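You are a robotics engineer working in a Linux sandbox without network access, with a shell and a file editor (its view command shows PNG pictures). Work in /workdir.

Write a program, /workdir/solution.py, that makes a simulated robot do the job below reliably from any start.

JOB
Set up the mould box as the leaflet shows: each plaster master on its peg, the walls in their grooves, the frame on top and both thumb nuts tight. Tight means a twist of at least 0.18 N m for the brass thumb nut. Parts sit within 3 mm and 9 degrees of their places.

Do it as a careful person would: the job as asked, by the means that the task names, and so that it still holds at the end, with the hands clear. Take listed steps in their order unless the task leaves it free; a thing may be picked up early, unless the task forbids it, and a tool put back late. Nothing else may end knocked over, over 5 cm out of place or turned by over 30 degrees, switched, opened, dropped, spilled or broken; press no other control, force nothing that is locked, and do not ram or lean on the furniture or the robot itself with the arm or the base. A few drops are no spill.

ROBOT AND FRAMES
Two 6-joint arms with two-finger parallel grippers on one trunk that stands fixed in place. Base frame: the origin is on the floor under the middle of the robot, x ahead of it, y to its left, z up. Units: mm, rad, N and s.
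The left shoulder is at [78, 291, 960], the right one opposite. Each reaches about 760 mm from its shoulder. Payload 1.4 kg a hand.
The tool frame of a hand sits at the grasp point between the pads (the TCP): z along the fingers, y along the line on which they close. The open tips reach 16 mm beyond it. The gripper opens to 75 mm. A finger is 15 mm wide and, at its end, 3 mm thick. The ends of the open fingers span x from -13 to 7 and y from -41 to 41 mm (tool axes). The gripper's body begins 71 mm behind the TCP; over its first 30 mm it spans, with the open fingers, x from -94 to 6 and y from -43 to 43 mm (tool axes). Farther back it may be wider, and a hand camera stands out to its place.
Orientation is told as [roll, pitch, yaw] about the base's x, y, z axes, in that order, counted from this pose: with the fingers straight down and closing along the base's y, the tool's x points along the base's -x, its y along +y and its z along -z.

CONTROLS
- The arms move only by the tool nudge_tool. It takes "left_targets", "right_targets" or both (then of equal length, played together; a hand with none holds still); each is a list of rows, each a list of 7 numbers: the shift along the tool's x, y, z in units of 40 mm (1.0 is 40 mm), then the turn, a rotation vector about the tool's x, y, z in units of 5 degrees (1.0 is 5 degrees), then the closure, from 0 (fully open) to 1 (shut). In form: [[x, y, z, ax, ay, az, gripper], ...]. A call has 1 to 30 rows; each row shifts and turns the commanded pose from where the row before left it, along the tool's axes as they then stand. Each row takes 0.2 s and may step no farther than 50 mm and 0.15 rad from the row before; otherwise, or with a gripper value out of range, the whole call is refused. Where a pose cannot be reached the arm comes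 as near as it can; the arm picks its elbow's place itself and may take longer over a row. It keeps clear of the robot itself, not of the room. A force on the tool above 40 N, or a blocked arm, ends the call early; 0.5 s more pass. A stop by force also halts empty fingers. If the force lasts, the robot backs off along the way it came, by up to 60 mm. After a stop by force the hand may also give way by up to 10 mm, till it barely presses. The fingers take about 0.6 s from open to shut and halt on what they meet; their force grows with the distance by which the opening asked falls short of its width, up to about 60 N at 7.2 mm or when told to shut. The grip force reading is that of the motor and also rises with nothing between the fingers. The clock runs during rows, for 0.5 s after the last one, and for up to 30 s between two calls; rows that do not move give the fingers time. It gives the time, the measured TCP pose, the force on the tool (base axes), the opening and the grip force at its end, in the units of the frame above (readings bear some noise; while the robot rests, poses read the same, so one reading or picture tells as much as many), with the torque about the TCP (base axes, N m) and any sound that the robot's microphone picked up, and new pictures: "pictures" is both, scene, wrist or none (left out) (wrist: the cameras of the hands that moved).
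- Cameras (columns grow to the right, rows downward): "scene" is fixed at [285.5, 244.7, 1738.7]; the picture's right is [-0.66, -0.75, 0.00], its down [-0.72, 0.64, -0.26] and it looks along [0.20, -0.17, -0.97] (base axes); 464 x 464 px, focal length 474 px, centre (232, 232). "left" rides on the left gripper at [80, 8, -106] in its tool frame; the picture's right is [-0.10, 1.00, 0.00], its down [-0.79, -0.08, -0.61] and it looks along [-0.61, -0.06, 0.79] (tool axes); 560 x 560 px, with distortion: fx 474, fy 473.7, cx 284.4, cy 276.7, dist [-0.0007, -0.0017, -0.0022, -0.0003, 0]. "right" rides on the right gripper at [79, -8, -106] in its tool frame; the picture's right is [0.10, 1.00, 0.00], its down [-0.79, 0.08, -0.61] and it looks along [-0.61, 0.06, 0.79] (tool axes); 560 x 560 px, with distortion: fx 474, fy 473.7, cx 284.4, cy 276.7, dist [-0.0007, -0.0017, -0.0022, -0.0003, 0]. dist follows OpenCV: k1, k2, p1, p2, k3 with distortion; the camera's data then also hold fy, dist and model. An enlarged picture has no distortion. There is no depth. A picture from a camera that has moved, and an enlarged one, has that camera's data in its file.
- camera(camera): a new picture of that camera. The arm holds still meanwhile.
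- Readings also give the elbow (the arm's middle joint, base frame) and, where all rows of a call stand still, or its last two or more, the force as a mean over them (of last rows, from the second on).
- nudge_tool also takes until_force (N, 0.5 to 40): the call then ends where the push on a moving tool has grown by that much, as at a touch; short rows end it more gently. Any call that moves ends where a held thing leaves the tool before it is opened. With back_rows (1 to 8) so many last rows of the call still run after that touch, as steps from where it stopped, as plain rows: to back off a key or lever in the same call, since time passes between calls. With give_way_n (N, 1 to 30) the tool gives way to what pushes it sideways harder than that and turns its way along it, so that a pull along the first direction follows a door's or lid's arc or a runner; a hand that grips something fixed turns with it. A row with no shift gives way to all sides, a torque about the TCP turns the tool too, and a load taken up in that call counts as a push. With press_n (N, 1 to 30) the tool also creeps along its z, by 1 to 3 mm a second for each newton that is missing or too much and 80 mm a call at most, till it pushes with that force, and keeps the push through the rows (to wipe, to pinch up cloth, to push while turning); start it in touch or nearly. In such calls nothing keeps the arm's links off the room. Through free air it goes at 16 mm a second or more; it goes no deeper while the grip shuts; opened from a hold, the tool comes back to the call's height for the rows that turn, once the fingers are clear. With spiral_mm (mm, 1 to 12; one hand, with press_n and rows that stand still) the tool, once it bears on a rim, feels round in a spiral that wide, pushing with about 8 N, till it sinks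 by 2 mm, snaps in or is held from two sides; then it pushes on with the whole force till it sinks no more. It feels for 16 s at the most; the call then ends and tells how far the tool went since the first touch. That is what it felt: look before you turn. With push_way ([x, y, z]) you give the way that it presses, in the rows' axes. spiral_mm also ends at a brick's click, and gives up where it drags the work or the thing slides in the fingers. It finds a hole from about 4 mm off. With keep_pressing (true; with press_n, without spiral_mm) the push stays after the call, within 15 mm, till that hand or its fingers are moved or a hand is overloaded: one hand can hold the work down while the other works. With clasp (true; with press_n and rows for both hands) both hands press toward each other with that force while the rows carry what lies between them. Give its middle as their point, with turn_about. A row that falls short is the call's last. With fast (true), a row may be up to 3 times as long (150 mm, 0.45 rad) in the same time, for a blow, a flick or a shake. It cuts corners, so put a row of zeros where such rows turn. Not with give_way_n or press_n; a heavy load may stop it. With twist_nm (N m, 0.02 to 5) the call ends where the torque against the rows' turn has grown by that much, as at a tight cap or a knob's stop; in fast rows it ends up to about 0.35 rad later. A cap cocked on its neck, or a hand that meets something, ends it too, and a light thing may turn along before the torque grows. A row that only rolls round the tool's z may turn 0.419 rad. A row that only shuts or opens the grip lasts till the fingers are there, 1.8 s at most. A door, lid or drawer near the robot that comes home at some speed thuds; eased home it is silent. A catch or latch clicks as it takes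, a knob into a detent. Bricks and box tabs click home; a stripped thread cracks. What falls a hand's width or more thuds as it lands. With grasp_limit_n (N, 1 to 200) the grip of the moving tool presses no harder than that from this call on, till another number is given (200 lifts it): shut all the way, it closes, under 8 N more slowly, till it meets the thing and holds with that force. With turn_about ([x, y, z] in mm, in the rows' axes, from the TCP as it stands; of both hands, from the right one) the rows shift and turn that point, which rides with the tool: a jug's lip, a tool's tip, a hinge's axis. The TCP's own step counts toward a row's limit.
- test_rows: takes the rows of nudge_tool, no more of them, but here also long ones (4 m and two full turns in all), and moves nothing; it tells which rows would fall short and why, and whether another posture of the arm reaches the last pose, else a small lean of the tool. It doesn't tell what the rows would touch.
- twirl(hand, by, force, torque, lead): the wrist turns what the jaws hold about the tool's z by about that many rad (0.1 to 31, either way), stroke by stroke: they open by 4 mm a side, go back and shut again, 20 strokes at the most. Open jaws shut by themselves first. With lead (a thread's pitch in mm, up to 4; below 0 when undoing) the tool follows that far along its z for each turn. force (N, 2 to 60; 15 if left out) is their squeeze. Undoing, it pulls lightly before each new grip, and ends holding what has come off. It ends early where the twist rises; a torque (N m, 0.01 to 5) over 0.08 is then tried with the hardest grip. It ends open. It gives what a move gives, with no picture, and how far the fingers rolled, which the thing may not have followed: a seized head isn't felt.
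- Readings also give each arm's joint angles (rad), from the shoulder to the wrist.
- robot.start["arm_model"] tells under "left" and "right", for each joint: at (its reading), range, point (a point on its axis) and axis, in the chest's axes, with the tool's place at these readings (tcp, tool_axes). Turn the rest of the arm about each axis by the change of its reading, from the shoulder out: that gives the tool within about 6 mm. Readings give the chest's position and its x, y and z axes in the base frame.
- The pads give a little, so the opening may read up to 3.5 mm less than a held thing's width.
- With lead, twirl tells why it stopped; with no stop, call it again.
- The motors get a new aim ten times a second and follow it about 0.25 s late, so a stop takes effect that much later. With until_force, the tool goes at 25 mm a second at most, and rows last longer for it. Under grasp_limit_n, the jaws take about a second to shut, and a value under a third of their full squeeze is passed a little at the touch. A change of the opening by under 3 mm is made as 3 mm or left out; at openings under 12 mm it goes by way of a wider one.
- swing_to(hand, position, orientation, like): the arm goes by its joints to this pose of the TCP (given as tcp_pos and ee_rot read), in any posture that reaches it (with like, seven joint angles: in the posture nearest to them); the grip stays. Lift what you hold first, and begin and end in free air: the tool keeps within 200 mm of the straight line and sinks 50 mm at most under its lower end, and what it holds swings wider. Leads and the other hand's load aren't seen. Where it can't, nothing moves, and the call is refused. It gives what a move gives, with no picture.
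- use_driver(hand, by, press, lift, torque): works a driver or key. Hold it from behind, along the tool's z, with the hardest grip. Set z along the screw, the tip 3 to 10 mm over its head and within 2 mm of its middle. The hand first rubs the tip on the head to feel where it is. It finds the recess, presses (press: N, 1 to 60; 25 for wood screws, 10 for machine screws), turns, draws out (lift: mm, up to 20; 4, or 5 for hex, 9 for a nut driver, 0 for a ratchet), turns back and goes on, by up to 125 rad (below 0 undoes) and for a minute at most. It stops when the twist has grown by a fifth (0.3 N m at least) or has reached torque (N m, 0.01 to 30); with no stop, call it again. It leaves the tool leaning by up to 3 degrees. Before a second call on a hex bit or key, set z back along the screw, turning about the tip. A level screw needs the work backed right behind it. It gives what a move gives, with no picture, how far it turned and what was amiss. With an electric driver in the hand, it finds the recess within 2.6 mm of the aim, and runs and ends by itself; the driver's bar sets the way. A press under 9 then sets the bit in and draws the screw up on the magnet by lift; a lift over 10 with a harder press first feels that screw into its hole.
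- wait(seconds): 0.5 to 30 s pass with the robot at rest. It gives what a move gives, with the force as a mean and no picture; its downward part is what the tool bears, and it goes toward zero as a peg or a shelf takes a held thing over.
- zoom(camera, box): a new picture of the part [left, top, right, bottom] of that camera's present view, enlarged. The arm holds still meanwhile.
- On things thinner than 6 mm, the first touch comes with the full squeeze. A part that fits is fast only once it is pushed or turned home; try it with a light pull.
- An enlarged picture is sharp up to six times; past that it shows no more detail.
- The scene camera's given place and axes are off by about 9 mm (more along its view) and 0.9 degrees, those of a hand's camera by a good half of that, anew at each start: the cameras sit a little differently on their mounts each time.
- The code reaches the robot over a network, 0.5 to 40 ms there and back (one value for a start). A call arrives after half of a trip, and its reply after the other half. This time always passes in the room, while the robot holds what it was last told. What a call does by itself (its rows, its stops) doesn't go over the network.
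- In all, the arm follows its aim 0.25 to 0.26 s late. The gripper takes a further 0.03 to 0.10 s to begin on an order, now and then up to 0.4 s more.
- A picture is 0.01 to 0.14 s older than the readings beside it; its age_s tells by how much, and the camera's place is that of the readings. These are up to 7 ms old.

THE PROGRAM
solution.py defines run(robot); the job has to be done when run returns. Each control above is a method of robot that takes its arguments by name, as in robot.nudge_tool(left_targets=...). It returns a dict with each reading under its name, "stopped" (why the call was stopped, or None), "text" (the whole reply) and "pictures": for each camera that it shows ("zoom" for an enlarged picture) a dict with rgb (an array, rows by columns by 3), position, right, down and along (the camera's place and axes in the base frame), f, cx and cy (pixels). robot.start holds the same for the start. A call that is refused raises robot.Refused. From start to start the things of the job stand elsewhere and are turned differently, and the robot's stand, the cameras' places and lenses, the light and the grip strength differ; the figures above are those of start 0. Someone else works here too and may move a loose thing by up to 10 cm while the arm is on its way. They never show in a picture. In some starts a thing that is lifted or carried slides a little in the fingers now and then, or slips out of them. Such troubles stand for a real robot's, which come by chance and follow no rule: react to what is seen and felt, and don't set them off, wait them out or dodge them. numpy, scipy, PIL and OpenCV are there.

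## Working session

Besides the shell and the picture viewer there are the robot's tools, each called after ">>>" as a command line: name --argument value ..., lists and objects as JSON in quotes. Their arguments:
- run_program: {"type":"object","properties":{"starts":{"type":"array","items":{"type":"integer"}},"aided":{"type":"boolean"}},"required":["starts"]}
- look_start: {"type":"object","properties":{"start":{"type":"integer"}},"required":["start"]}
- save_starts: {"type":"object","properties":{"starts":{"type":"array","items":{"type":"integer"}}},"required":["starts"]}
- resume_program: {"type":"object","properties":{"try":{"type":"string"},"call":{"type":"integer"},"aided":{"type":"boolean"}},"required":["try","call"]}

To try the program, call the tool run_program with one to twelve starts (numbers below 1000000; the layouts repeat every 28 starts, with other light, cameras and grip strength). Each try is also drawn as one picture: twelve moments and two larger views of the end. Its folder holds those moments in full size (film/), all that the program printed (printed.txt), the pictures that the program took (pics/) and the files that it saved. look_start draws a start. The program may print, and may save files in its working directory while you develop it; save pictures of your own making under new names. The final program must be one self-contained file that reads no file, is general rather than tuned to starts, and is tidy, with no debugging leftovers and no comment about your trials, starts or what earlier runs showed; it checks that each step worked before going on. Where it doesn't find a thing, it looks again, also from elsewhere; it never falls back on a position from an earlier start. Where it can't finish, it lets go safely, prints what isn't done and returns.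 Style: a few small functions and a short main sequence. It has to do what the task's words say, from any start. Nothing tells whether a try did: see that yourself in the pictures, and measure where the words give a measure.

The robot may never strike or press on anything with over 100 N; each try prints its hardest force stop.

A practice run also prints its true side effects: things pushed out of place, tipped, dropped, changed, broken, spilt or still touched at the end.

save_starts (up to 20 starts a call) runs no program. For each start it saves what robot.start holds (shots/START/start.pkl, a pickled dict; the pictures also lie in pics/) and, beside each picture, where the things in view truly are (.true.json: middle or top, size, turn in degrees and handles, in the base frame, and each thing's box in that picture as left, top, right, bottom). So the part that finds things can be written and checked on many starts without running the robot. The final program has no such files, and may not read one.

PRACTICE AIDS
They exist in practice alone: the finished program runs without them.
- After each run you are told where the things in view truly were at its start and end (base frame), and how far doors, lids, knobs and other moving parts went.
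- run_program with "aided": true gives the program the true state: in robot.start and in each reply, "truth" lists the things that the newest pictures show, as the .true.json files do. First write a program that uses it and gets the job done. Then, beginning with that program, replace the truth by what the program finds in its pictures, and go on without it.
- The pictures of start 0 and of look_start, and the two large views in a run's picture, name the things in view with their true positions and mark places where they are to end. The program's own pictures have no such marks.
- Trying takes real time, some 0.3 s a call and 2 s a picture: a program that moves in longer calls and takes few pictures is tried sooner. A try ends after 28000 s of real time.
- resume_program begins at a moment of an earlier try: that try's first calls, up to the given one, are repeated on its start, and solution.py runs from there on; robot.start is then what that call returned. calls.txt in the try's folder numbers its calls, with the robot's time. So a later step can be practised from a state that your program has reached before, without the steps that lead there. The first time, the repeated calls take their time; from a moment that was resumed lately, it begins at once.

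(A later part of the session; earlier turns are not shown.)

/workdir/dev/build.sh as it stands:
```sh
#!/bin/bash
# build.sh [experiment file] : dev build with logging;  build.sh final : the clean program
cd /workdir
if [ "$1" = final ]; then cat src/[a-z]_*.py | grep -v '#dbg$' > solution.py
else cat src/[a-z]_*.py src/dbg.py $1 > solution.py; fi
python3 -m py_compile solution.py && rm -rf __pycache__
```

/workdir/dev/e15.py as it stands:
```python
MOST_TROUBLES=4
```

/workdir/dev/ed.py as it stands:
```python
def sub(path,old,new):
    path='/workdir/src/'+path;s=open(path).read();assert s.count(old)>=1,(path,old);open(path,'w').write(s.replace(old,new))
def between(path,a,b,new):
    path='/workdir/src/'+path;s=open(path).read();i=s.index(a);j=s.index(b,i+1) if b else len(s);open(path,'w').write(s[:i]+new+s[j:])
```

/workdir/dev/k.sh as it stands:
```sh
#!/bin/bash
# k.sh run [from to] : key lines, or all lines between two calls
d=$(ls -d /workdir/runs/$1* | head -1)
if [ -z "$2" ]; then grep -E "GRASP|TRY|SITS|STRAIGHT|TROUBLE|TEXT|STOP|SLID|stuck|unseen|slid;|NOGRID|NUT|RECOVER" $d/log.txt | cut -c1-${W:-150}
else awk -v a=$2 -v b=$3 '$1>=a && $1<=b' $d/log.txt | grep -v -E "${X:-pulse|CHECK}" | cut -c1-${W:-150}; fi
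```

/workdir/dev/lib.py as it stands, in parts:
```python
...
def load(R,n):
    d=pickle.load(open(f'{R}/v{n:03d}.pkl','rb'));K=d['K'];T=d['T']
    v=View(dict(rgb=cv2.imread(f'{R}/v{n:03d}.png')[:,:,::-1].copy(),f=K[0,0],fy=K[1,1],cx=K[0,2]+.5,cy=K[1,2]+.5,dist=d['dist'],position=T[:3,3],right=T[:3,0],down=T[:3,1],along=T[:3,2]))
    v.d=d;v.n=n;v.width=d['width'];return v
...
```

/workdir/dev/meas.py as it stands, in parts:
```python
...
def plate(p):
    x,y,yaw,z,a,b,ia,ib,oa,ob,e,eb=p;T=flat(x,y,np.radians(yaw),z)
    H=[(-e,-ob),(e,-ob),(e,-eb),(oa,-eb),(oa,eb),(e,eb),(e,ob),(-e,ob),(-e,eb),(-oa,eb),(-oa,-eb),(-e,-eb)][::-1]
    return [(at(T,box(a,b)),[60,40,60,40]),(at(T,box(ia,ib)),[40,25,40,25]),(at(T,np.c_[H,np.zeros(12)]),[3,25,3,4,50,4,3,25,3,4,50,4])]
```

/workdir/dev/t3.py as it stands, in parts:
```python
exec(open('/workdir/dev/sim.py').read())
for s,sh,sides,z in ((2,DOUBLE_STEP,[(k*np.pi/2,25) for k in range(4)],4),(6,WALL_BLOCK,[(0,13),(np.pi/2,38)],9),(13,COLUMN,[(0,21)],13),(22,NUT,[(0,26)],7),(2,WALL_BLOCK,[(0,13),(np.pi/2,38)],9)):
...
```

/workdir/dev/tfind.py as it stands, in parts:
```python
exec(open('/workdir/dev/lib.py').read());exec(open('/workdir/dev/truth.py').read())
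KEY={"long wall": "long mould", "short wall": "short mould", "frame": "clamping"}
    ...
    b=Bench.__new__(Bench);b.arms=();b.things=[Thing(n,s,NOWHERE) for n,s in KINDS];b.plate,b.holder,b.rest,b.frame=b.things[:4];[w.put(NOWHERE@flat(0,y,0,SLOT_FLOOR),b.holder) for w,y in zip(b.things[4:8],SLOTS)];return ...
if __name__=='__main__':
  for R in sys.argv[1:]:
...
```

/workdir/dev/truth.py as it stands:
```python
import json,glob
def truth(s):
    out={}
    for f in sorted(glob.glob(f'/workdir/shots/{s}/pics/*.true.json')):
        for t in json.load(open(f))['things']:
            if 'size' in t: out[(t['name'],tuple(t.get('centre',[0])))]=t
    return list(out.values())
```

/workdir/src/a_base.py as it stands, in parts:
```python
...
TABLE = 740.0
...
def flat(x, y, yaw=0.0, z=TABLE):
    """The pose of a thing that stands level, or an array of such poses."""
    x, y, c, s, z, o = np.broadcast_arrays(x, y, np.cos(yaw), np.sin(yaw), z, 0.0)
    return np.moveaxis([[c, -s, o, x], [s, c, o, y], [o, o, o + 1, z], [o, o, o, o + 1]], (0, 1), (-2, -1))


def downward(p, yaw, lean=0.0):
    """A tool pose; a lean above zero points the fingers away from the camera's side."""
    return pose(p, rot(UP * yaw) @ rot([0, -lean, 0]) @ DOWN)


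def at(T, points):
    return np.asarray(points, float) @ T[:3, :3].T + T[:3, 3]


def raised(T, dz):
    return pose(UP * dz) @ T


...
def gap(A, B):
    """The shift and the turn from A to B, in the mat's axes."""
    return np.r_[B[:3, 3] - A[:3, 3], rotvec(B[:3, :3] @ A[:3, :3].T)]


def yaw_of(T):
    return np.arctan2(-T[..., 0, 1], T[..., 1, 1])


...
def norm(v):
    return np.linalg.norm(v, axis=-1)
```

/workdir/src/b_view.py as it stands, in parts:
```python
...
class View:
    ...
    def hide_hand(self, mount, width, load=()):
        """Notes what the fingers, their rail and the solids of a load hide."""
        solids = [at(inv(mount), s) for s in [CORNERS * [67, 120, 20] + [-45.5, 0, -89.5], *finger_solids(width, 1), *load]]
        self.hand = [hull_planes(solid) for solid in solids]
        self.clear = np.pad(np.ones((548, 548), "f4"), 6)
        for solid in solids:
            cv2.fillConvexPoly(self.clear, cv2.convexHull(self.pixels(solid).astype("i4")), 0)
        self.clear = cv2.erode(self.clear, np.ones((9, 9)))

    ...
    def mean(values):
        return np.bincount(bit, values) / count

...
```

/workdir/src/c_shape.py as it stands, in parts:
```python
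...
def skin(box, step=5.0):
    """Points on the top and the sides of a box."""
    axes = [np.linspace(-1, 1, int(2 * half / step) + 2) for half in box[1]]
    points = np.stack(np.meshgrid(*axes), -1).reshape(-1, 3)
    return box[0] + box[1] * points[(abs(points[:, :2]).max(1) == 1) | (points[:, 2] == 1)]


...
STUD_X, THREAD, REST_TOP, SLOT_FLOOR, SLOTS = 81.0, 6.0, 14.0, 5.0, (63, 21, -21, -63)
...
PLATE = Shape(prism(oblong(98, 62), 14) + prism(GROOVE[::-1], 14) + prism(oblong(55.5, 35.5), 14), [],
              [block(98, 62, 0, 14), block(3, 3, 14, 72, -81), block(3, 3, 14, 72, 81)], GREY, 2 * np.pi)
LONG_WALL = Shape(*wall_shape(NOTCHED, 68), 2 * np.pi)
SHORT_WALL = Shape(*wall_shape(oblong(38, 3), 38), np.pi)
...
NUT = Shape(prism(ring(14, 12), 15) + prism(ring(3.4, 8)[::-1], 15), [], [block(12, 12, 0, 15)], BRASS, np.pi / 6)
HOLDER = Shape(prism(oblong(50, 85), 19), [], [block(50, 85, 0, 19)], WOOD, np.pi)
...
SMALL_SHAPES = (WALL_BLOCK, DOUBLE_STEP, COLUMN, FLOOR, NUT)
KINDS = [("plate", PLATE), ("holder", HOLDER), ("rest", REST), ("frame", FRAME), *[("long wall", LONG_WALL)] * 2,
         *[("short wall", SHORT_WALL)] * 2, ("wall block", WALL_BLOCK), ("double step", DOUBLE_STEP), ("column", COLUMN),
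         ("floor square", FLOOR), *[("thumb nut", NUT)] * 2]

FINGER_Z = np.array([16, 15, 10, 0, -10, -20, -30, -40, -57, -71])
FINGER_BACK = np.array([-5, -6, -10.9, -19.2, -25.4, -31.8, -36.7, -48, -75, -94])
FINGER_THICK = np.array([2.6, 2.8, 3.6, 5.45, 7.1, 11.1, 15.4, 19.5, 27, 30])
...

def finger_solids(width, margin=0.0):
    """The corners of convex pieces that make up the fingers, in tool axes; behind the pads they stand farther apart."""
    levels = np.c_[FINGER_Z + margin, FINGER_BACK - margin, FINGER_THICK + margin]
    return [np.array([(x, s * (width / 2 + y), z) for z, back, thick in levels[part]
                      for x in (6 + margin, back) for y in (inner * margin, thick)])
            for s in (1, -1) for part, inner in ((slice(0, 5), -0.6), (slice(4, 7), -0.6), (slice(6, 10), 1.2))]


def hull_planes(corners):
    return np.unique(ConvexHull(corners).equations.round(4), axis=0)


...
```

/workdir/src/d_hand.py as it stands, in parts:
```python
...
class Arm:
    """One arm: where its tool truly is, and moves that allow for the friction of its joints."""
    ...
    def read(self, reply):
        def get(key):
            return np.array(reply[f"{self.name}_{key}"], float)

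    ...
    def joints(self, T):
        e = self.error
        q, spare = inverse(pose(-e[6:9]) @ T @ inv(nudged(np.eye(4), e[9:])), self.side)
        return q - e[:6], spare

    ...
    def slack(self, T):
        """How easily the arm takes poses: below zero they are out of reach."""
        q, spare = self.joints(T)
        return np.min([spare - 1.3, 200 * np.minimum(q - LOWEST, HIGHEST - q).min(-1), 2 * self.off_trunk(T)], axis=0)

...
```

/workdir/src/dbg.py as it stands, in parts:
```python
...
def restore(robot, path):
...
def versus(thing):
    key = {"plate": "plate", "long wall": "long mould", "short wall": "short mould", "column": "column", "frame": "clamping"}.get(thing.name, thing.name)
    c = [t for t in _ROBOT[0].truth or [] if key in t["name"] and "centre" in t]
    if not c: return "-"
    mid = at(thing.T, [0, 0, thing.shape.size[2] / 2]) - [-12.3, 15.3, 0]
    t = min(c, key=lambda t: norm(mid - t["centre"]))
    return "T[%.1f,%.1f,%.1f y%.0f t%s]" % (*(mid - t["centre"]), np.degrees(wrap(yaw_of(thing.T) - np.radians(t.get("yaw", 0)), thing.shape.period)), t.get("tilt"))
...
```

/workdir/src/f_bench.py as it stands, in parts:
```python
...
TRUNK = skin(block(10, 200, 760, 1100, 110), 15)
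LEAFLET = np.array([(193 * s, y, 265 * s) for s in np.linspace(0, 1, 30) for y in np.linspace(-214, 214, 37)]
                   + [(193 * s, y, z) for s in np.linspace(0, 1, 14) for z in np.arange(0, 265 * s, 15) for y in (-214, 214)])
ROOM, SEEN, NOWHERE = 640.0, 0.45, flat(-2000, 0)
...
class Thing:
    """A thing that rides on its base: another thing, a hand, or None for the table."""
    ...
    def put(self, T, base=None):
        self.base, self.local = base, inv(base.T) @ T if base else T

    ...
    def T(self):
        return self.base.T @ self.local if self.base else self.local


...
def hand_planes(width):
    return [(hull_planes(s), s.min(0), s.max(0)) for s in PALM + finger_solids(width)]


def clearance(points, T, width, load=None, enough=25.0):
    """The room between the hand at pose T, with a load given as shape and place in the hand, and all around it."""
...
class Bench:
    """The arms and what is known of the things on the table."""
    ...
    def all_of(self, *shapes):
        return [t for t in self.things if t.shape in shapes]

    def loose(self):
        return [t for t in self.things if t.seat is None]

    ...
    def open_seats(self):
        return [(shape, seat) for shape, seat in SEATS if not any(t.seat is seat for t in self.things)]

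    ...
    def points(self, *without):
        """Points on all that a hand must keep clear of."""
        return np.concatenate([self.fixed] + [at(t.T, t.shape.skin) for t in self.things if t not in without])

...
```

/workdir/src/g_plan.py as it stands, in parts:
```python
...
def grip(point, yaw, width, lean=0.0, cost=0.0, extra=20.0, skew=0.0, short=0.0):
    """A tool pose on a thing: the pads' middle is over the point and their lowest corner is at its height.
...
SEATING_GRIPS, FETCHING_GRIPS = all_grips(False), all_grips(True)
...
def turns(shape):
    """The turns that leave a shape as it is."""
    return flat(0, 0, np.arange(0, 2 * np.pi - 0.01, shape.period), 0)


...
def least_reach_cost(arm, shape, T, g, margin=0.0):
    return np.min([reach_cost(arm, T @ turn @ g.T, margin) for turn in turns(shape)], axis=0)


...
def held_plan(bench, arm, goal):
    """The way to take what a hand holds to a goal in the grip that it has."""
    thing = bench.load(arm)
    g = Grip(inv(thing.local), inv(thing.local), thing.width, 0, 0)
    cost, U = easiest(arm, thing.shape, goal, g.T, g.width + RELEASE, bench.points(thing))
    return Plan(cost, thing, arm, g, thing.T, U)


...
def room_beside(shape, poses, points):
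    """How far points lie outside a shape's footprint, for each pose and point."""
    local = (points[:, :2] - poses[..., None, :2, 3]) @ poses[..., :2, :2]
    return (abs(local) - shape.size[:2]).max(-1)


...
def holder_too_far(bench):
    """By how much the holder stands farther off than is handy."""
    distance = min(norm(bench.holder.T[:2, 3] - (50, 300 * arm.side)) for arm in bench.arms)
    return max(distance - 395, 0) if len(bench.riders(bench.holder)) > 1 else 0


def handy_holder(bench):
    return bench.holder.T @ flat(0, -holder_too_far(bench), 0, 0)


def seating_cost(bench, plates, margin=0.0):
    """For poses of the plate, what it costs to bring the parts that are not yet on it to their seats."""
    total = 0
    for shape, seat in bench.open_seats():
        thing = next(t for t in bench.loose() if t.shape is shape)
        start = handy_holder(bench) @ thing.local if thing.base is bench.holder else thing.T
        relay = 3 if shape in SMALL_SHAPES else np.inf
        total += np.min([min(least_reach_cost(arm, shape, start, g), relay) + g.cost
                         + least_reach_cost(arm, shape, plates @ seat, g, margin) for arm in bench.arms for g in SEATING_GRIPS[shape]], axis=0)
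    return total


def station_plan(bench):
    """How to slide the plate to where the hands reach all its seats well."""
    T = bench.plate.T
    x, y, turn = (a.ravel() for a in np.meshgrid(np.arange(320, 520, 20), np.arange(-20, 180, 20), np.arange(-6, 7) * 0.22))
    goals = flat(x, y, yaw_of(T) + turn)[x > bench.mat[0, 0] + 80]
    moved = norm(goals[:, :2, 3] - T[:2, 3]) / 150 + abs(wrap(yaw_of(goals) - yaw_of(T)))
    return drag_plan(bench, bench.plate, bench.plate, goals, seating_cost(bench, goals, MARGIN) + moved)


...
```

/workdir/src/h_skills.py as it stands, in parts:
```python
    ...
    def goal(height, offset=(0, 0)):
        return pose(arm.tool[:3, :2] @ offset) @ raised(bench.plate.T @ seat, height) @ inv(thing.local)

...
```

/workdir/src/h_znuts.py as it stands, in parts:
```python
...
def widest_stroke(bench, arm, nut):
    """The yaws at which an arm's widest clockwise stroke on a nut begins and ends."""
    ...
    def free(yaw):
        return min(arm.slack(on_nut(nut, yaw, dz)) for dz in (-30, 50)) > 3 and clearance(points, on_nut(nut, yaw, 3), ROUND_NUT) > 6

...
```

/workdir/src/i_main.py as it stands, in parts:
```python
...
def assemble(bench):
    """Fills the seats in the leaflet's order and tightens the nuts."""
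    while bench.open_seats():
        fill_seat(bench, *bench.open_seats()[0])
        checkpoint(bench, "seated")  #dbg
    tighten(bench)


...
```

```bash
cd /workdir && cat > /tmp/a.py <<'EOF'
exec(open('/workdir/dev/lib.py').read())
for R in sorted(glob.glob('/workdir/runs/033_*')):
  L=open(R+'/log.txt').read().split('\n')
  for i,l in enumerate(L):
    if 'CHECKPOINT picked' in l and 'long' not in l and 'short' not in l:
        b=restore(None,f'{R}/ck_{l.split()[0]}.pkl')
        arm=next(a for a in b.arms if b.load(a));t=b.load(arm);sh,seat=b.open_seats()[0]
        p=held_plan(b,arm,b.plate.T@seat);T=p.goal@p.grip.T;U=inv(b.plate.T)@T
        tr=[]
        for m in L[i+1:]:
            if 'TRY' in m: tr.append(m.split('depth')[1].split()[0])
            if 'SEATED' in m or 'TROUBLE' in m: break
        print(R[-2:],t.name[:6],arm.name[0],'w%.0f'%t.width,'yaw %.0f'%np.degrees(yaw_of(U)),'room %.1f'%clearance(b.points(t),T,t.width),'slack %.0f'%arm.slack(T),' '.join(tr))
EOF
python3 /tmp/a.py | sort -k2,2 -s; dev/k.sh 033_start33 82 112
```

```text
28 column l w20 yaw -90 room 7.4 slack 89 2.45 5.63
29 column l w20 yaw -90 room 6.9 slack 59 6.05
30 column l w20 yaw 90 room 7.2 slack 97 4.91
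31 column l w20 yaw -120 room 5.1 slack 69 4.89
32 column r w20 yaw 180 room 5.4 slack 61 -0.59 5.58
33 column l w20 yaw -90 room 5.5 slack 156 6.22
35 column r w20 yaw 0 room 5.9 slack 42 3.88
36 column l w20 yaw -120 room 7.2 slack 57 2.74 4.79
37 column r w20 yaw 90 room 6.9 slack 49 5.81
38 column l w20 yaw -120 room 7.2 slack 175 4.74
39 column l w20 yaw 90 room 6.5 slack 76 6.18
28 double l w25 yaw 90 room 3.7 slack 91 5.11
29 double l w25 yaw -90 room 2.4 slack 94 -0.08 -0.18 -0.29 -0.07 -0.1 5.46
30 double l w25 yaw 90 room 3.9 slack 78 5.73
31 double l w25 yaw -180 room 3.1 slack 115 5.34
32 double l w25 yaw 90 room 4.1 slack 86 5.57
33 double l w25 yaw 90 room 1.7 slack 79 5.65
35 double l w25 yaw 90 room 2.5 slack 64 5.1
36 double l w25 yaw -90 room 1.1 slack 85 5.49
37 double l w25 yaw -90 room 3.3 slack 81 5.02
38 double l w25 yaw -90 room 4.0 slack 75 3.52
39 double l w25 yaw 90 room 4.9 slack 44 5.94
28 floor  l w25 yaw -90 room 4.0 slack 141 6.56
29 floor  l w25 yaw -90 room 3.5 slack 52 5.91
30 floor  l w25 yaw 90 room 4.1 slack 142 6.12
31 floor  l w25 yaw -0 room 3.3 slack 80 5.31
32 floor  l w25 yaw -90 room 5.0 slack 119 5.87
33 floor  r w25 yaw 180 room -0.8 slack 71 4.85
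35 floor  r w25 yaw -0 room 4.3 slack 35 5.93
36 floor  l w25 yaw -0 room 3.7 slack 90 5.71
37 floor  l w25 yaw 90 room 4.0 slack 128 5.6
38 floor  l w25 yaw -90 room 2.8 slack 93 5.72
39 floor  l w25 yaw -0 room 3.9 slack 76 5.67
28 wall b l w13 yaw -0 room 4.4 slack 104 5.85
29 wall b l w13 yaw 0 room 4.2 slack 41 3.94
30 wall b l w13 yaw -0 room 3.2 slack 107 5.79
31 wall b l w13 yaw 0 room 4.6 slack 79 4.6
32 wall b l w13 yaw 0 room 4.5 slack 162 3.73
33 wall b l w13 yaw 180 room 3.4 slack 89 1.59 1.59 -0.71 1.82 1.78 1.32 2.24 1.13
33 wall b r w13 yaw -0 room 3.2 slack 87 -2.45 2.16 -2.04 1.57 2.89
35 wall b l w13 yaw -0 room 4.1 slack 93 5.58
36 wall b l w13 yaw -0 room 2.6 slack 91 5.33
37 wall b l w13 yaw 0 room 2.7 slack 98 4.98
38 wall b l w13 yaw 180 room 3.9 slack 120 2.3 2.55 -0.37 2.68 -0.47 -0.7 3.08
39 wall b l w13 yaw 0 room 2.8 slack 77 -0.28 -0.22 -0.61 5.88
82  VIEW 22  (0.6,3.8,-3.1)
82  sight plate (2,5.9,0) (0,0,0.2) s 0.89 T[-0.7,0.6,0.0 y-0 t0]
82 GRASP wall block left cost 3.24 at (335.4,319) lean 0.0 to (349,34.9)
84 left carry (335,318,815) h 803.34 room 25.0 miss (-0.2,-2.6,-0.4)
85  VIEW 23  (4.6,-5.9,5)
85  sight wall block (-0.2,-0.2,0) (0,0,-0.4) s 0.93 T[-1.5,0.5,0.5 y-0 t0]
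86  go (1.6,0.9,0) (2,-1,3,1,0,1)
88  VIEW 24  (0.2,-0.1,0.3)
88  sight wall block (0.1,0.3,0) (0,0,0.3) s 0.93 T[-1.4,0.7,0.5 y-0 t0]
89  go (1,0.3,-0.9) (2,-4,1,3,1,-2)
91  grip 0 -> 12.8 23.2
91   grasp miss (-0.1,0.3,0.1) (0.2,0.3,-0.1)
92  go (1.4,0,-0.4) (0,-7,8,-3,0,0)
93  VIEW 25  (0.2,0,0)
93  load wall block (-0.1,-0.1,0) (-0.1,0.1,0.1) s 0.87 T[-0.5,0.5,-0.1 y-0 t0]
95 left carry (348,36,810) h 792.1 room 19.76 miss (1.3,-0.4,-0.9)
96  VIEW 26  (2.1,6.1,-5.1)
96  load wall block (0,0,0) (0,0,0) ncc 0.49 0.49 T[-0.8,0.2,0.3 y0 t1]
96  sight plate (0,-0.1,0) (0,0,0) s 0.91 T[-0.8,0.6,0.0 y-0 t0]
96  sight plate (0,0,0) (0,0,0) s 0.91 T[-0.8,0.6,0.0 y-0 t0]
97  go (0.6,-1.7,1.7) (-1,3,2,0,1,4)
98  VIEW 27  (0.3,1.1,-0.3)
98  load wall block (0,0,0) (0,0,0) ncc 0.8 0.8 T[-1.0,0.4,0.5 y0 t0]
98  sight plate (0.1,0,0) (0,0,0) s 0.9 T[-0.7,0.5,0.0 y-0 t0]
103   before (0.6,-0.1,10.4) (-0.1,-0.1,0.1)
104  go (-0.3,0.7,-3.3) (0,-5,-4,7,-1,1)
104   landed (0.8,-0.2,3.8) (0,-0.1,0.1) 2.16
106  VIEW 28  (0.3,0.2,1.5)
106  load wall block (0,0,0.5) (0,0,0) ncc 0.81 0.81 T[-1.0,-0.4,0.9 y0 t0]
106  sight plate (0,0,0) (0,0,0) s 0.9 T[-0.7,0.5,0.0 y0 t0]
106   TRY 0 wall block (-0.2,-0.2,4.4) (0.2,0,0.1) depth 1.59 F (0.3,-0.2,4.7)
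107  go (1.4,-0.7,2.9) (0,7,0,1,-2,-2)
108  VIEW 29  (-0.8,-0.2,-1.7)
108  load wall block (0,0,0.5) (0,0,0) ncc 0.81 0.81 T[-0.9,0.1,0.9 y-0 t1]
108  sight plate (0,0,0) (0,0,0) s 0.9 T[-0.7,0.6,0.0 y-0 t0]
109   before (-0.2,0.3,7.8) (0,0.2,0.2)
110  go (0.2,0,-3.3) (0,-5,-4,10,0,1)
110   landed (-0.1,-0.2,3.8) (0,0.1,0.1) 2.17
112  VIEW 30  (0,-0.5,1.5)
112  load wall block (0,0,0.5) (0,0,0) ncc 0.82 0.81 T[-0.9,-0.3,0.9 y0 t0]
112  sight plate (0,0,0) (0,0,0) s 0.9 T[-0.8,0.6,0.0 y0 t0]
112   TRY 1 wall block (-0.2,0,4.4) (0.3,0.1,0.1) depth 1.59 F (1.4,-1.6,5.6)
```

```bash
cd /workdir && cat > /tmp/p.py <<'EOF'
exec(open('/workdir/dev/ed.py').read())
between('c_shape.py','def finger_solids(','def hull_planes(','''def finger_solids(width, backs, margin=0.0):
    """The corners of convex pieces that make up the fingers, in tool axes; behind the pads they stand farther apart."""
    levels = np.c_[FINGER_Z + margin, backs - margin, FINGER_THICK + margin]
    return [np.array([(x, s * (width / 2 + y), z) for z, back, thick in levels[part]
                      for x in (6 + margin, back) for y in (inner * margin, thick)])
            for s in (1, -1) for part, inner in ((slice(0, 5), -0.6), (slice(4, 7), -0.6), (slice(6, 10), 1.2))]


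''')
sub('b_view.py','*finger_solids(width, 1)','*finger_solids(width, FINGER_BACK, 1)')
sub('f_bench.py','PALM + finger_solids(width)]','PALM + finger_solids(width, np.linspace(-5, -94, 88)[16 - FINGER_Z])]')
EOF
python3 /tmp/p.py
cat > dev/sim.py <<'EOF'
# a bench from the true state, without a robot
exec(open('/workdir/dev/lib.py').read());exec(open('/workdir/dev/truth.py').read())
OFF=np.array([-12.3,15.3])
def ideal(name):
    a=Arm.__new__(Arm);a.name=name;a.side=1 if name=='left' else -1;a.error=np.zeros(15);a.error[6:8]=OFF;a.width=75.;a.q=a.joints(downward((240,380*a.side,960),0))[0];return a
def bench_of(s,tr=None):
    b=Bench.__new__(Bench);b.arms=b.left,b.right=ideal('left'),ideal('right');tr=tr or truth(s)
    b.things=[Thing(n,sh,NOWHERE) for n,sh in KINDS];b.plate,b.holder,b.rest,b.frame=b.things[:4];b.pulled=b.station_cost=0.
    def P(t,z=TABLE): return flat(*(t['centre'][:2]+OFF),np.radians(t.get('yaw',0)),z)
    def F(k): return [t for t in tr if k in t['name']]
    b.plate.put(P(F('plate')[0]))
    fr=(F('clamping')+F('rest'))[0];b.rest.put(P(fr));b.frame.put(P(fr,TABLE+14))
    W=F('mould wall');pl=np.array([t['centre'][:2] for t in W])+OFF;L=np.array(['long' in t['name'] for t in W]);x,y=pl[L].mean(0)-pl[~L].mean(0)
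    b.holder.put(flat(*pl.mean(0),np.arctan2(-x,y)))
    for w,y in zip(b.all_of(LONG_WALL,SHORT_WALL),SLOTS): w.put(b.holder.T@flat(0,y,0,SLOT_FLOOR),b.holder)
    for k,sh in zip(('wall block','double step','column','floor sq','nut'),SMALL_SHAPES):
        for t,th in zip(F(k),b.all_of(sh)): th.put(P(t))
    near=min(t.T[0,3] for t in b.things if t.T[0,3]>0);b.mat=np.array([[300 if near>335 else 250 if near>285 else 200,-440],[750,610.]])
    far=max(t.T[0,3]+t.shape.size[1] for t in b.things);b.leaflet=flat(max(far+15,b.mat[0,0]+360),170);b.fixed=np.r_[TRUNK,at(b.leaflet,LEAFLET)]
    return b
EOF
cat > dev/t2.py <<'EOF'
# the real planner with mock skills
exec(open('/workdir/dev/sim.py').read())
def d(T): return '(%d,%d,%d)'%(*T[:2,3],np.degrees(yaw_of(T)))
def lean(g): return round(float(np.arccos(-g.T[2,2])),2)
def nm(t): return ''.join(w[0] for w in t.name.split())
def checkpoint(*a): pass
def pick(b,p): pass
def put_down(b,p):
    out.append('%s>%s%s%s'%(nm(p.thing),p.arm.name[0],' l%g'%lean(p.grip) if lean(p.grip)>.7 else '',' c%.0f'%p.cost if p.cost>8 else ''));p.thing.put(p.goal)
def slide(b,p,body):
    out.append('DRAG %s %s%s'%(nm(body),p.arm.name[0],d(p.goal) if body is b.plate else '%.0f'%norm(gap(body.T,p.goal)[:3])));body.put(p.goal)
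def seat_part(b,p,seat):
    if p.cost>7: out.append('%s:%s%.0f%s'%(nm(p.thing),p.arm.name[0].upper(),p.cost,' LEAN%g'%lean(p.grip) if lean(p.grip) else ''))
    p.thing.put(b.plate.T@seat,b.plate);p.thing.seat=seat
def tighten(b):
    out.append('N '+' '.join('%.1f'%max(np.ptp(widest_stroke(b,a,n)) for a in b.arms) for n in b.all_of(NUT)))
def trial(s,b):
    global out
    t0=time.time();out=[]
    try: assemble(b)
    except Trouble as e: out.append('TROUBLE '+str(e))
    print(s,'%.0fs'%(time.time()-t0),'; '.join(out),flush=True)
if __name__=='__main__':
  for s in sys.argv[1:]:
    trial(s,bench_of(int(s)) if s.isdigit() else restore(None,glob.glob('/workdir/runs/'+s)[0]))
EOF
export OMP_NUM_THREADS=1 OPENBLAS_NUM_THREADS=1; (python3 dev/t2.py $(seq 0 13) > /tmp/o1 2>&1 &  python3 dev/t2.py $(seq 14 27) 033_start34/ck_62.pkl > /tmp/o2 2>&1; wait); cat /tmp/o1 /tmp/o2
```

```text
0 32s tn>l; DRAG p l(340,80,0); ds>l; tn>r; N 3.4 4.1
1 13s DRAG p l(420,120,75); fs>r; f:R12 LEAN0.3; N 4.1 4.1
2 36s fs>l; c>l; tn>l; DRAG p l(400,120,-53); wb>l l0.87 c8; DRAG h l82; ds>l l0.8 c14; DRAG h l82; N 1.2 4.2
3 5s N 4.1 4.1
4 17s tn>l; DRAG p l(340,100,-26); N 3.9 4.0
5 10s DRAG p l(320,40,139); N 3.5 4.1
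6 45s c>r; tn>l; DRAG p l(400,40,-54); ds>l; DRAG h l123; wb>l l0.87 c10; ds>l; DRAG h l123; tn>l; N 4.2 1.2
7 15s tn>l; DRAG p l(400,100,-50); DRAG h l150; DRAG h l143; N 0.7 4.1
8 31s ds>l; tn>l; c>l; DRAG p l(400,100,74); DRAG h l96; DRAG h l96; f:R13 LEAN0.45; tn>r; N 4.1 4.1
9 20s fs>l; DRAG p l(340,60,-45); wb>l; DRAG h l87; DRAG h l87; N 4.2 4.1
10 15s DRAG p l(340,140,150); fs>r; N 4.1 4.2
11 21s DRAG p l(420,100,-121); wb>l l0.72; ds>l; fs>l l0.72; f:R14 LEAN0.6; N 4.1 4.1
12 23s DRAG p l(400,100,-46); wb>r; c>l; DRAG h l120; DRAG h l120; N 4.2 0.7
13 20s DRAG p l(340,100,-50); c>l l0.95 c17; fs>l; DRAG h l86; DRAG h l86; N 4.2 4.1
14 27s tn>r; wb>l; DRAG p l(340,60,-110); DRAG h l154; DRAG h l154; N 4.2 4.2
15 42s fs>l; tn>r; wb>l; DRAG p l(340,20,-154); c>l; N 4.1 3.7
16 28s c>r; tn>l; DRAG p l(380,80,-56); N 4.1 1.1
17 16s ds>r; DRAG p l(360,0,50); N 4.1 4.2
18 25s ds>l; c>l; DRAG p r(340,0,25); N 4.1 3.7
19 20s tn>l; wb>r; DRAG p l(320,80,8); N 4.1 1.2
20 13s fs>l; DRAG p l(360,40,64); N 4.1 4.1
21 13s DRAG p l(320,100,-173); ds>l; N 4.1 1.2
22 30s fs>l; wb>l; tn>l; DRAG p l(400,100,-119); f:R16 LEAN0.6; tn>l l0.72; N 4.1 4.1
23 20s c>l; ds>l; DRAG p l(340,0,29); DRAG h l67; DRAG h l57; N 4.1 3.8
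24 21s DRAG p l(360,160,-52); c>r; fs>l; N 4.1 4.2
25 34s DRAG p l(400,80,-127); c>l l0.72; fs>l l0.8 c9; DRAG h l72; DRAG h l72; f:R12 LEAN0.3; tn>r; N 4.0 4.1
26 17s ds>l; DRAG p l(320,120,127); N 4.2 4.1
27 56s c>l; fs>r; tn>r; wb>l; DRAG p l(360,60,62); ds>l; f:R12 LEAN0.3; tn>r; N 4.1 4.1
033_start34/ck_62.pkl 18s tn>l; DRAG p l(400,100,-130); TROUBLE the holder can't be moved
```

```bash
cd /workdir && cat > /tmp/p.py <<'EOF'
exec(open('/workdir/dev/ed.py').read())
between('g_plan.py','def seating_cost(','def station_plan(','''def stroke_share(arm, nuts, margin):
    """Which share of a full turn the hand can make round nuts at these poses."""
    return np.mean([arm.slack(raised(nuts @ turn @ SEATING_GRIPS[NUT][0].T, 15)) > margin for turn in turns(NUT)], axis=0)


def seating_cost(bench, plates, margin=0.0):
    """For poses of the plate, what it costs to bring the parts that are not yet on it to their seats."""
    total = 0
    if holder_too_far(bench) > 25:
        total = 12 * (room_beside(PLATE, plates, at(handy_holder(bench), HOLDER.skin[::7])).min(-1) < margin + 5)
    for shape, seat in bench.open_seats():
        thing = next(t for t in bench.loose() if t.shape is shape)
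        start = handy_holder(bench) @ thing.local if thing.base is bench.holder else thing.T
        relay = 3 if shape in SMALL_SHAPES else np.inf
        total += np.min([min(least_reach_cost(arm, shape, start, g), relay) + g.cost
                         + least_reach_cost(arm, shape, plates @ seat, g, margin) for arm in bench.arms for g in SEATING_GRIPS[shape]], axis=0)
        if shape is NUT:
            total += 15 * np.maximum(0.58 - np.max([stroke_share(arm, plates @ seat, margin) for arm in bench.arms], axis=0), 0)
    return total


''')
sub('g_plan.py','total = 12 * (room','total = 12.0 * (room')
sub('h_znuts.py','for dz in (-30, 50)) > 3','for dz in (-30, 15)) > 3')
EOF
python3 /tmp/p.py
export OMP_NUM_THREADS=1 OPENBLAS_NUM_THREADS=1; (python3 dev/t2.py $(seq 0 13) $(cd runs; ls 033_start{28,29,30,31,32}/ck_62.pkl) > /tmp/o1 2>&1 &  python3 dev/t2.py $(seq 14 27) $(cd runs; ls 033_start3[3-9]/ck_62.pkl) > /tmp/o2 2>&1; wait); cat /tmp/o1 /tmp/o2
```

```text
0 15s tn>l; DRAG p l(340,100,-25); N 3.9 4.0
1 12s DRAG p l(420,120,75); fs>r; f:R12 LEAN0.3; N 4.1 4.1
2 45s fs>l; c>l; tn>l; DRAG p l(400,120,-91); wb>l l0.87; DRAG h l82; ds>l l0.8 c22; ds>r; DRAG h l82; f:R12 LEAN0.3; N 4.1 4.1
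3 3s N 4.1 4.1
4 17s tn>l; DRAG p l(340,100,-26); N 3.9 4.0
5 11s DRAG p l(320,40,127); N 4.0 4.1
6 38s c>r; tn>l; DRAG p l(400,60,-117); ds>l; DRAG h l123; wb>l l0.87 c10; ds>l; DRAG h l123; f:R12; N 4.1 4.1
7 21s tn>r; c>r; DRAG p l(400,40,-63); DRAG h l150; DRAG h l143; N 4.1 4.1
8 38s ds>l; tn>l; c>l; DRAG p l(400,100,74); DRAG h l96; DRAG h l96; f:R13 LEAN0.45; tn>r; N 4.1 4.1
9 19s fs>l; DRAG p l(340,60,-45); wb>l; DRAG h l87; DRAG h l87; N 4.2 4.1
10 13s DRAG p l(340,140,150); fs>r; N 4.1 4.2
11 18s DRAG p l(420,100,-121); wb>l l0.72; ds>l; fs>l l0.72; f:R14 LEAN0.6; N 4.1 4.1
12 27s DRAG p l(400,100,28); wb>r; c>l; DRAG h l120; DRAG h l120; f:R13 LEAN0.45; tn>r; N 4.1 4.0
13 15s DRAG p l(340,100,-50); c>l l0.95 c17; fs>l; DRAG h l86; DRAG h l86; N 4.2 4.1
033_start28/ck_62.pkl 12s DRAG p l(400,140,0); f:R12 LEAN0.3; tn>r; N 4.2 4.1
033_start29/ck_62.pkl 12s DRAG p l(420,120,75); fs>r; f:R12 LEAN0.3; N 4.1 4.1
033_start30/ck_62.pkl 32s fs>l; tn>r; tn>l; DRAG p l(400,40,-65); wb>l l0.87; DRAG h l83; ds>l l0.87 c14; DRAG h l83; N 4.1 4.2
033_start31/ck_62.pkl 3s N 4.1 4.1
033_start32/ck_62.pkl 12s tn>l; DRAG p l(320,120,-26); N 4.1 3.8
14 20s tn>r; wb>l; DRAG p l(340,60,-110); DRAG h l154; DRAG h l154; N 4.2 4.2
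15 39s fs>l; tn>r; wb>l; DRAG p l(340,20,-154); c>l; N 4.1 3.7
16 34s tn>l; c>l; fs>r; DRAG p l(340,40,-144); N 4.1 4.1
17 17s ds>r; DRAG p l(360,0,50); N 4.1 4.2
18 25s ds>l; c>l; DRAG p r(340,0,25); N 4.1 3.7
19 20s tn>l; wb>l; DRAG p l(340,80,8); N 3.4 4.1
20 14s fs>l; DRAG p l(360,40,64); N 4.1 4.1
21 13s DRAG p l(320,100,-173); ds>l; N 4.1 1.2
22 30s fs>l; wb>l; tn>l; DRAG p l(400,100,-119); f:R16 LEAN0.6; tn>l l0.72; N 4.1 4.1
23 20s c>l; ds>l; DRAG p l(340,0,29); DRAG h l67; DRAG h l57; N 4.1 3.8
24 18s DRAG p l(360,160,-52); c>r; fs>l; N 4.1 4.2
25 25s DRAG p l(400,80,-127); c>l l0.72; fs>l l0.8 c9; DRAG h l72; DRAG h l72; f:R12 LEAN0.3; tn>r; N 4.0 4.1
26 11s ds>l; DRAG p l(320,120,127); N 4.2 4.1
27 40s c>l; fs>r; tn>r; wb>l; DRAG p l(360,60,62); ds>l; f:R12 LEAN0.3; tn>r; N 4.1 4.1
033_start33/ck_62.pkl 7s DRAG p l(340,60,126); N 4.1 4.2
033_start34/ck_62.pkl 31s c>r; tn>l; DRAG p l(400,80,-104); ds>l; DRAG h l124; wb>l l0.87 c10; ds>l; DRAG h l124; f:R13 LEAN0.6; N 4.1 4.1
033_start35/ck_62.pkl 13s tn>l; DRAG p l(400,120,-51); DRAG h l151; DRAG h l151; N 4.1 1.3
033_start36/ck_62.pkl 25s ds>l; tn>l; c>l; DRAG p l(400,100,62); DRAG h l97; DRAG h l97; f:R13 LEAN0.45; N 4.1 4.1
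033_start37/ck_62.pkl 20s fs>l; DRAG p l(340,60,-44); wb>l; DRAG h l87; DRAG h l87; N 4.1 4.2
033_start38/ck_62.pkl 20s DRAG p l(340,120,151); c>l; fs>l; N 4.1 4.1
033_start39/ck_62.pkl 15s DRAG p l(420,100,-120); wb>l; ds>l; fs>l l0.72; f:R14 LEAN0.6; N 4.1 4.1
```

```bash
cd /workdir && sed -i 's/total += 15 \* np.maximum(0.58/total += 25 * np.maximum(0.58/' src/g_plan.py && dev/build.sh dev/e15.py && grep -h "SLID" runs/033*/log.txt | grep -v "load SLID" | cut -c1-90; grep -h "load SLID" runs/033*/log.txt | awk '{print $4,$5,$6,$7,$8}' | uniq -c | head -20;  grep -c STRAIGHTEN runs/033*/log.txt | tr '\n' ' '
```

```text
239  SLID (1.2,-0.8,-2) (-0.6,-1,0.1) s 0.75 0.92
428  SLID (0.2,0.2,-6) (0.4,-0.2,-0.1) s 0.5 0.99
      1 column (0,0,-4) (0,0,0) ncc 0.42
      1 column (0,0,-2.5) (0,0,0) ncc 0.49
      1 column (0,0,-2.5) (0,0,0) ncc 0.51
      1 wall block (-0.9,0.5,-0.1) (2,3.5,0) ncc
      1 double step (-1.3,1.6,-0.8) (6.1,5.2,0.1) ncc
      1 double step (-1.3,1.5,-0.5) (6.1,5.2,0) ncc
      1 wall block (0.7,-0.3,0) (-1.7,-3.6,0) ncc
      1 wall block (0.7,-0.3,-0.5) (-1.7,-3.6,0) ncc
      1 wall block (-0.4,0.5,0) (3.2,2.4,0.1) ncc
      1 wall block (-0.4,0.5,0) (3.2,2.4,0) ncc
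      1 wall block (-0.4,0.5,-0.5) (3.2,2.4,0) ncc
      2 wall block (-0.4,0.5,0) (3.2,2.4,0) ncc
      1 double step (0,0,-2) (0,0,0) ncc
      1 column (0,0,-2.5) (0,0,0) ncc 0.41
runs/033_start28/log.txt:0 runs/033_start29/log.txt:1 runs/033_start30/log.txt:0 runs/033_start31/log.txt:0 runs/033_start32/log.txt:0 runs/033_start33/log.txt:0 runs/033_start34/log.txt:0 runs/033_start35/log.txt:0 runs/033_start36/log.txt:0 runs/033_start37/log.txt:0 runs/033_start38/log.txt:0 runs/033_start39/log.txt:1 
```

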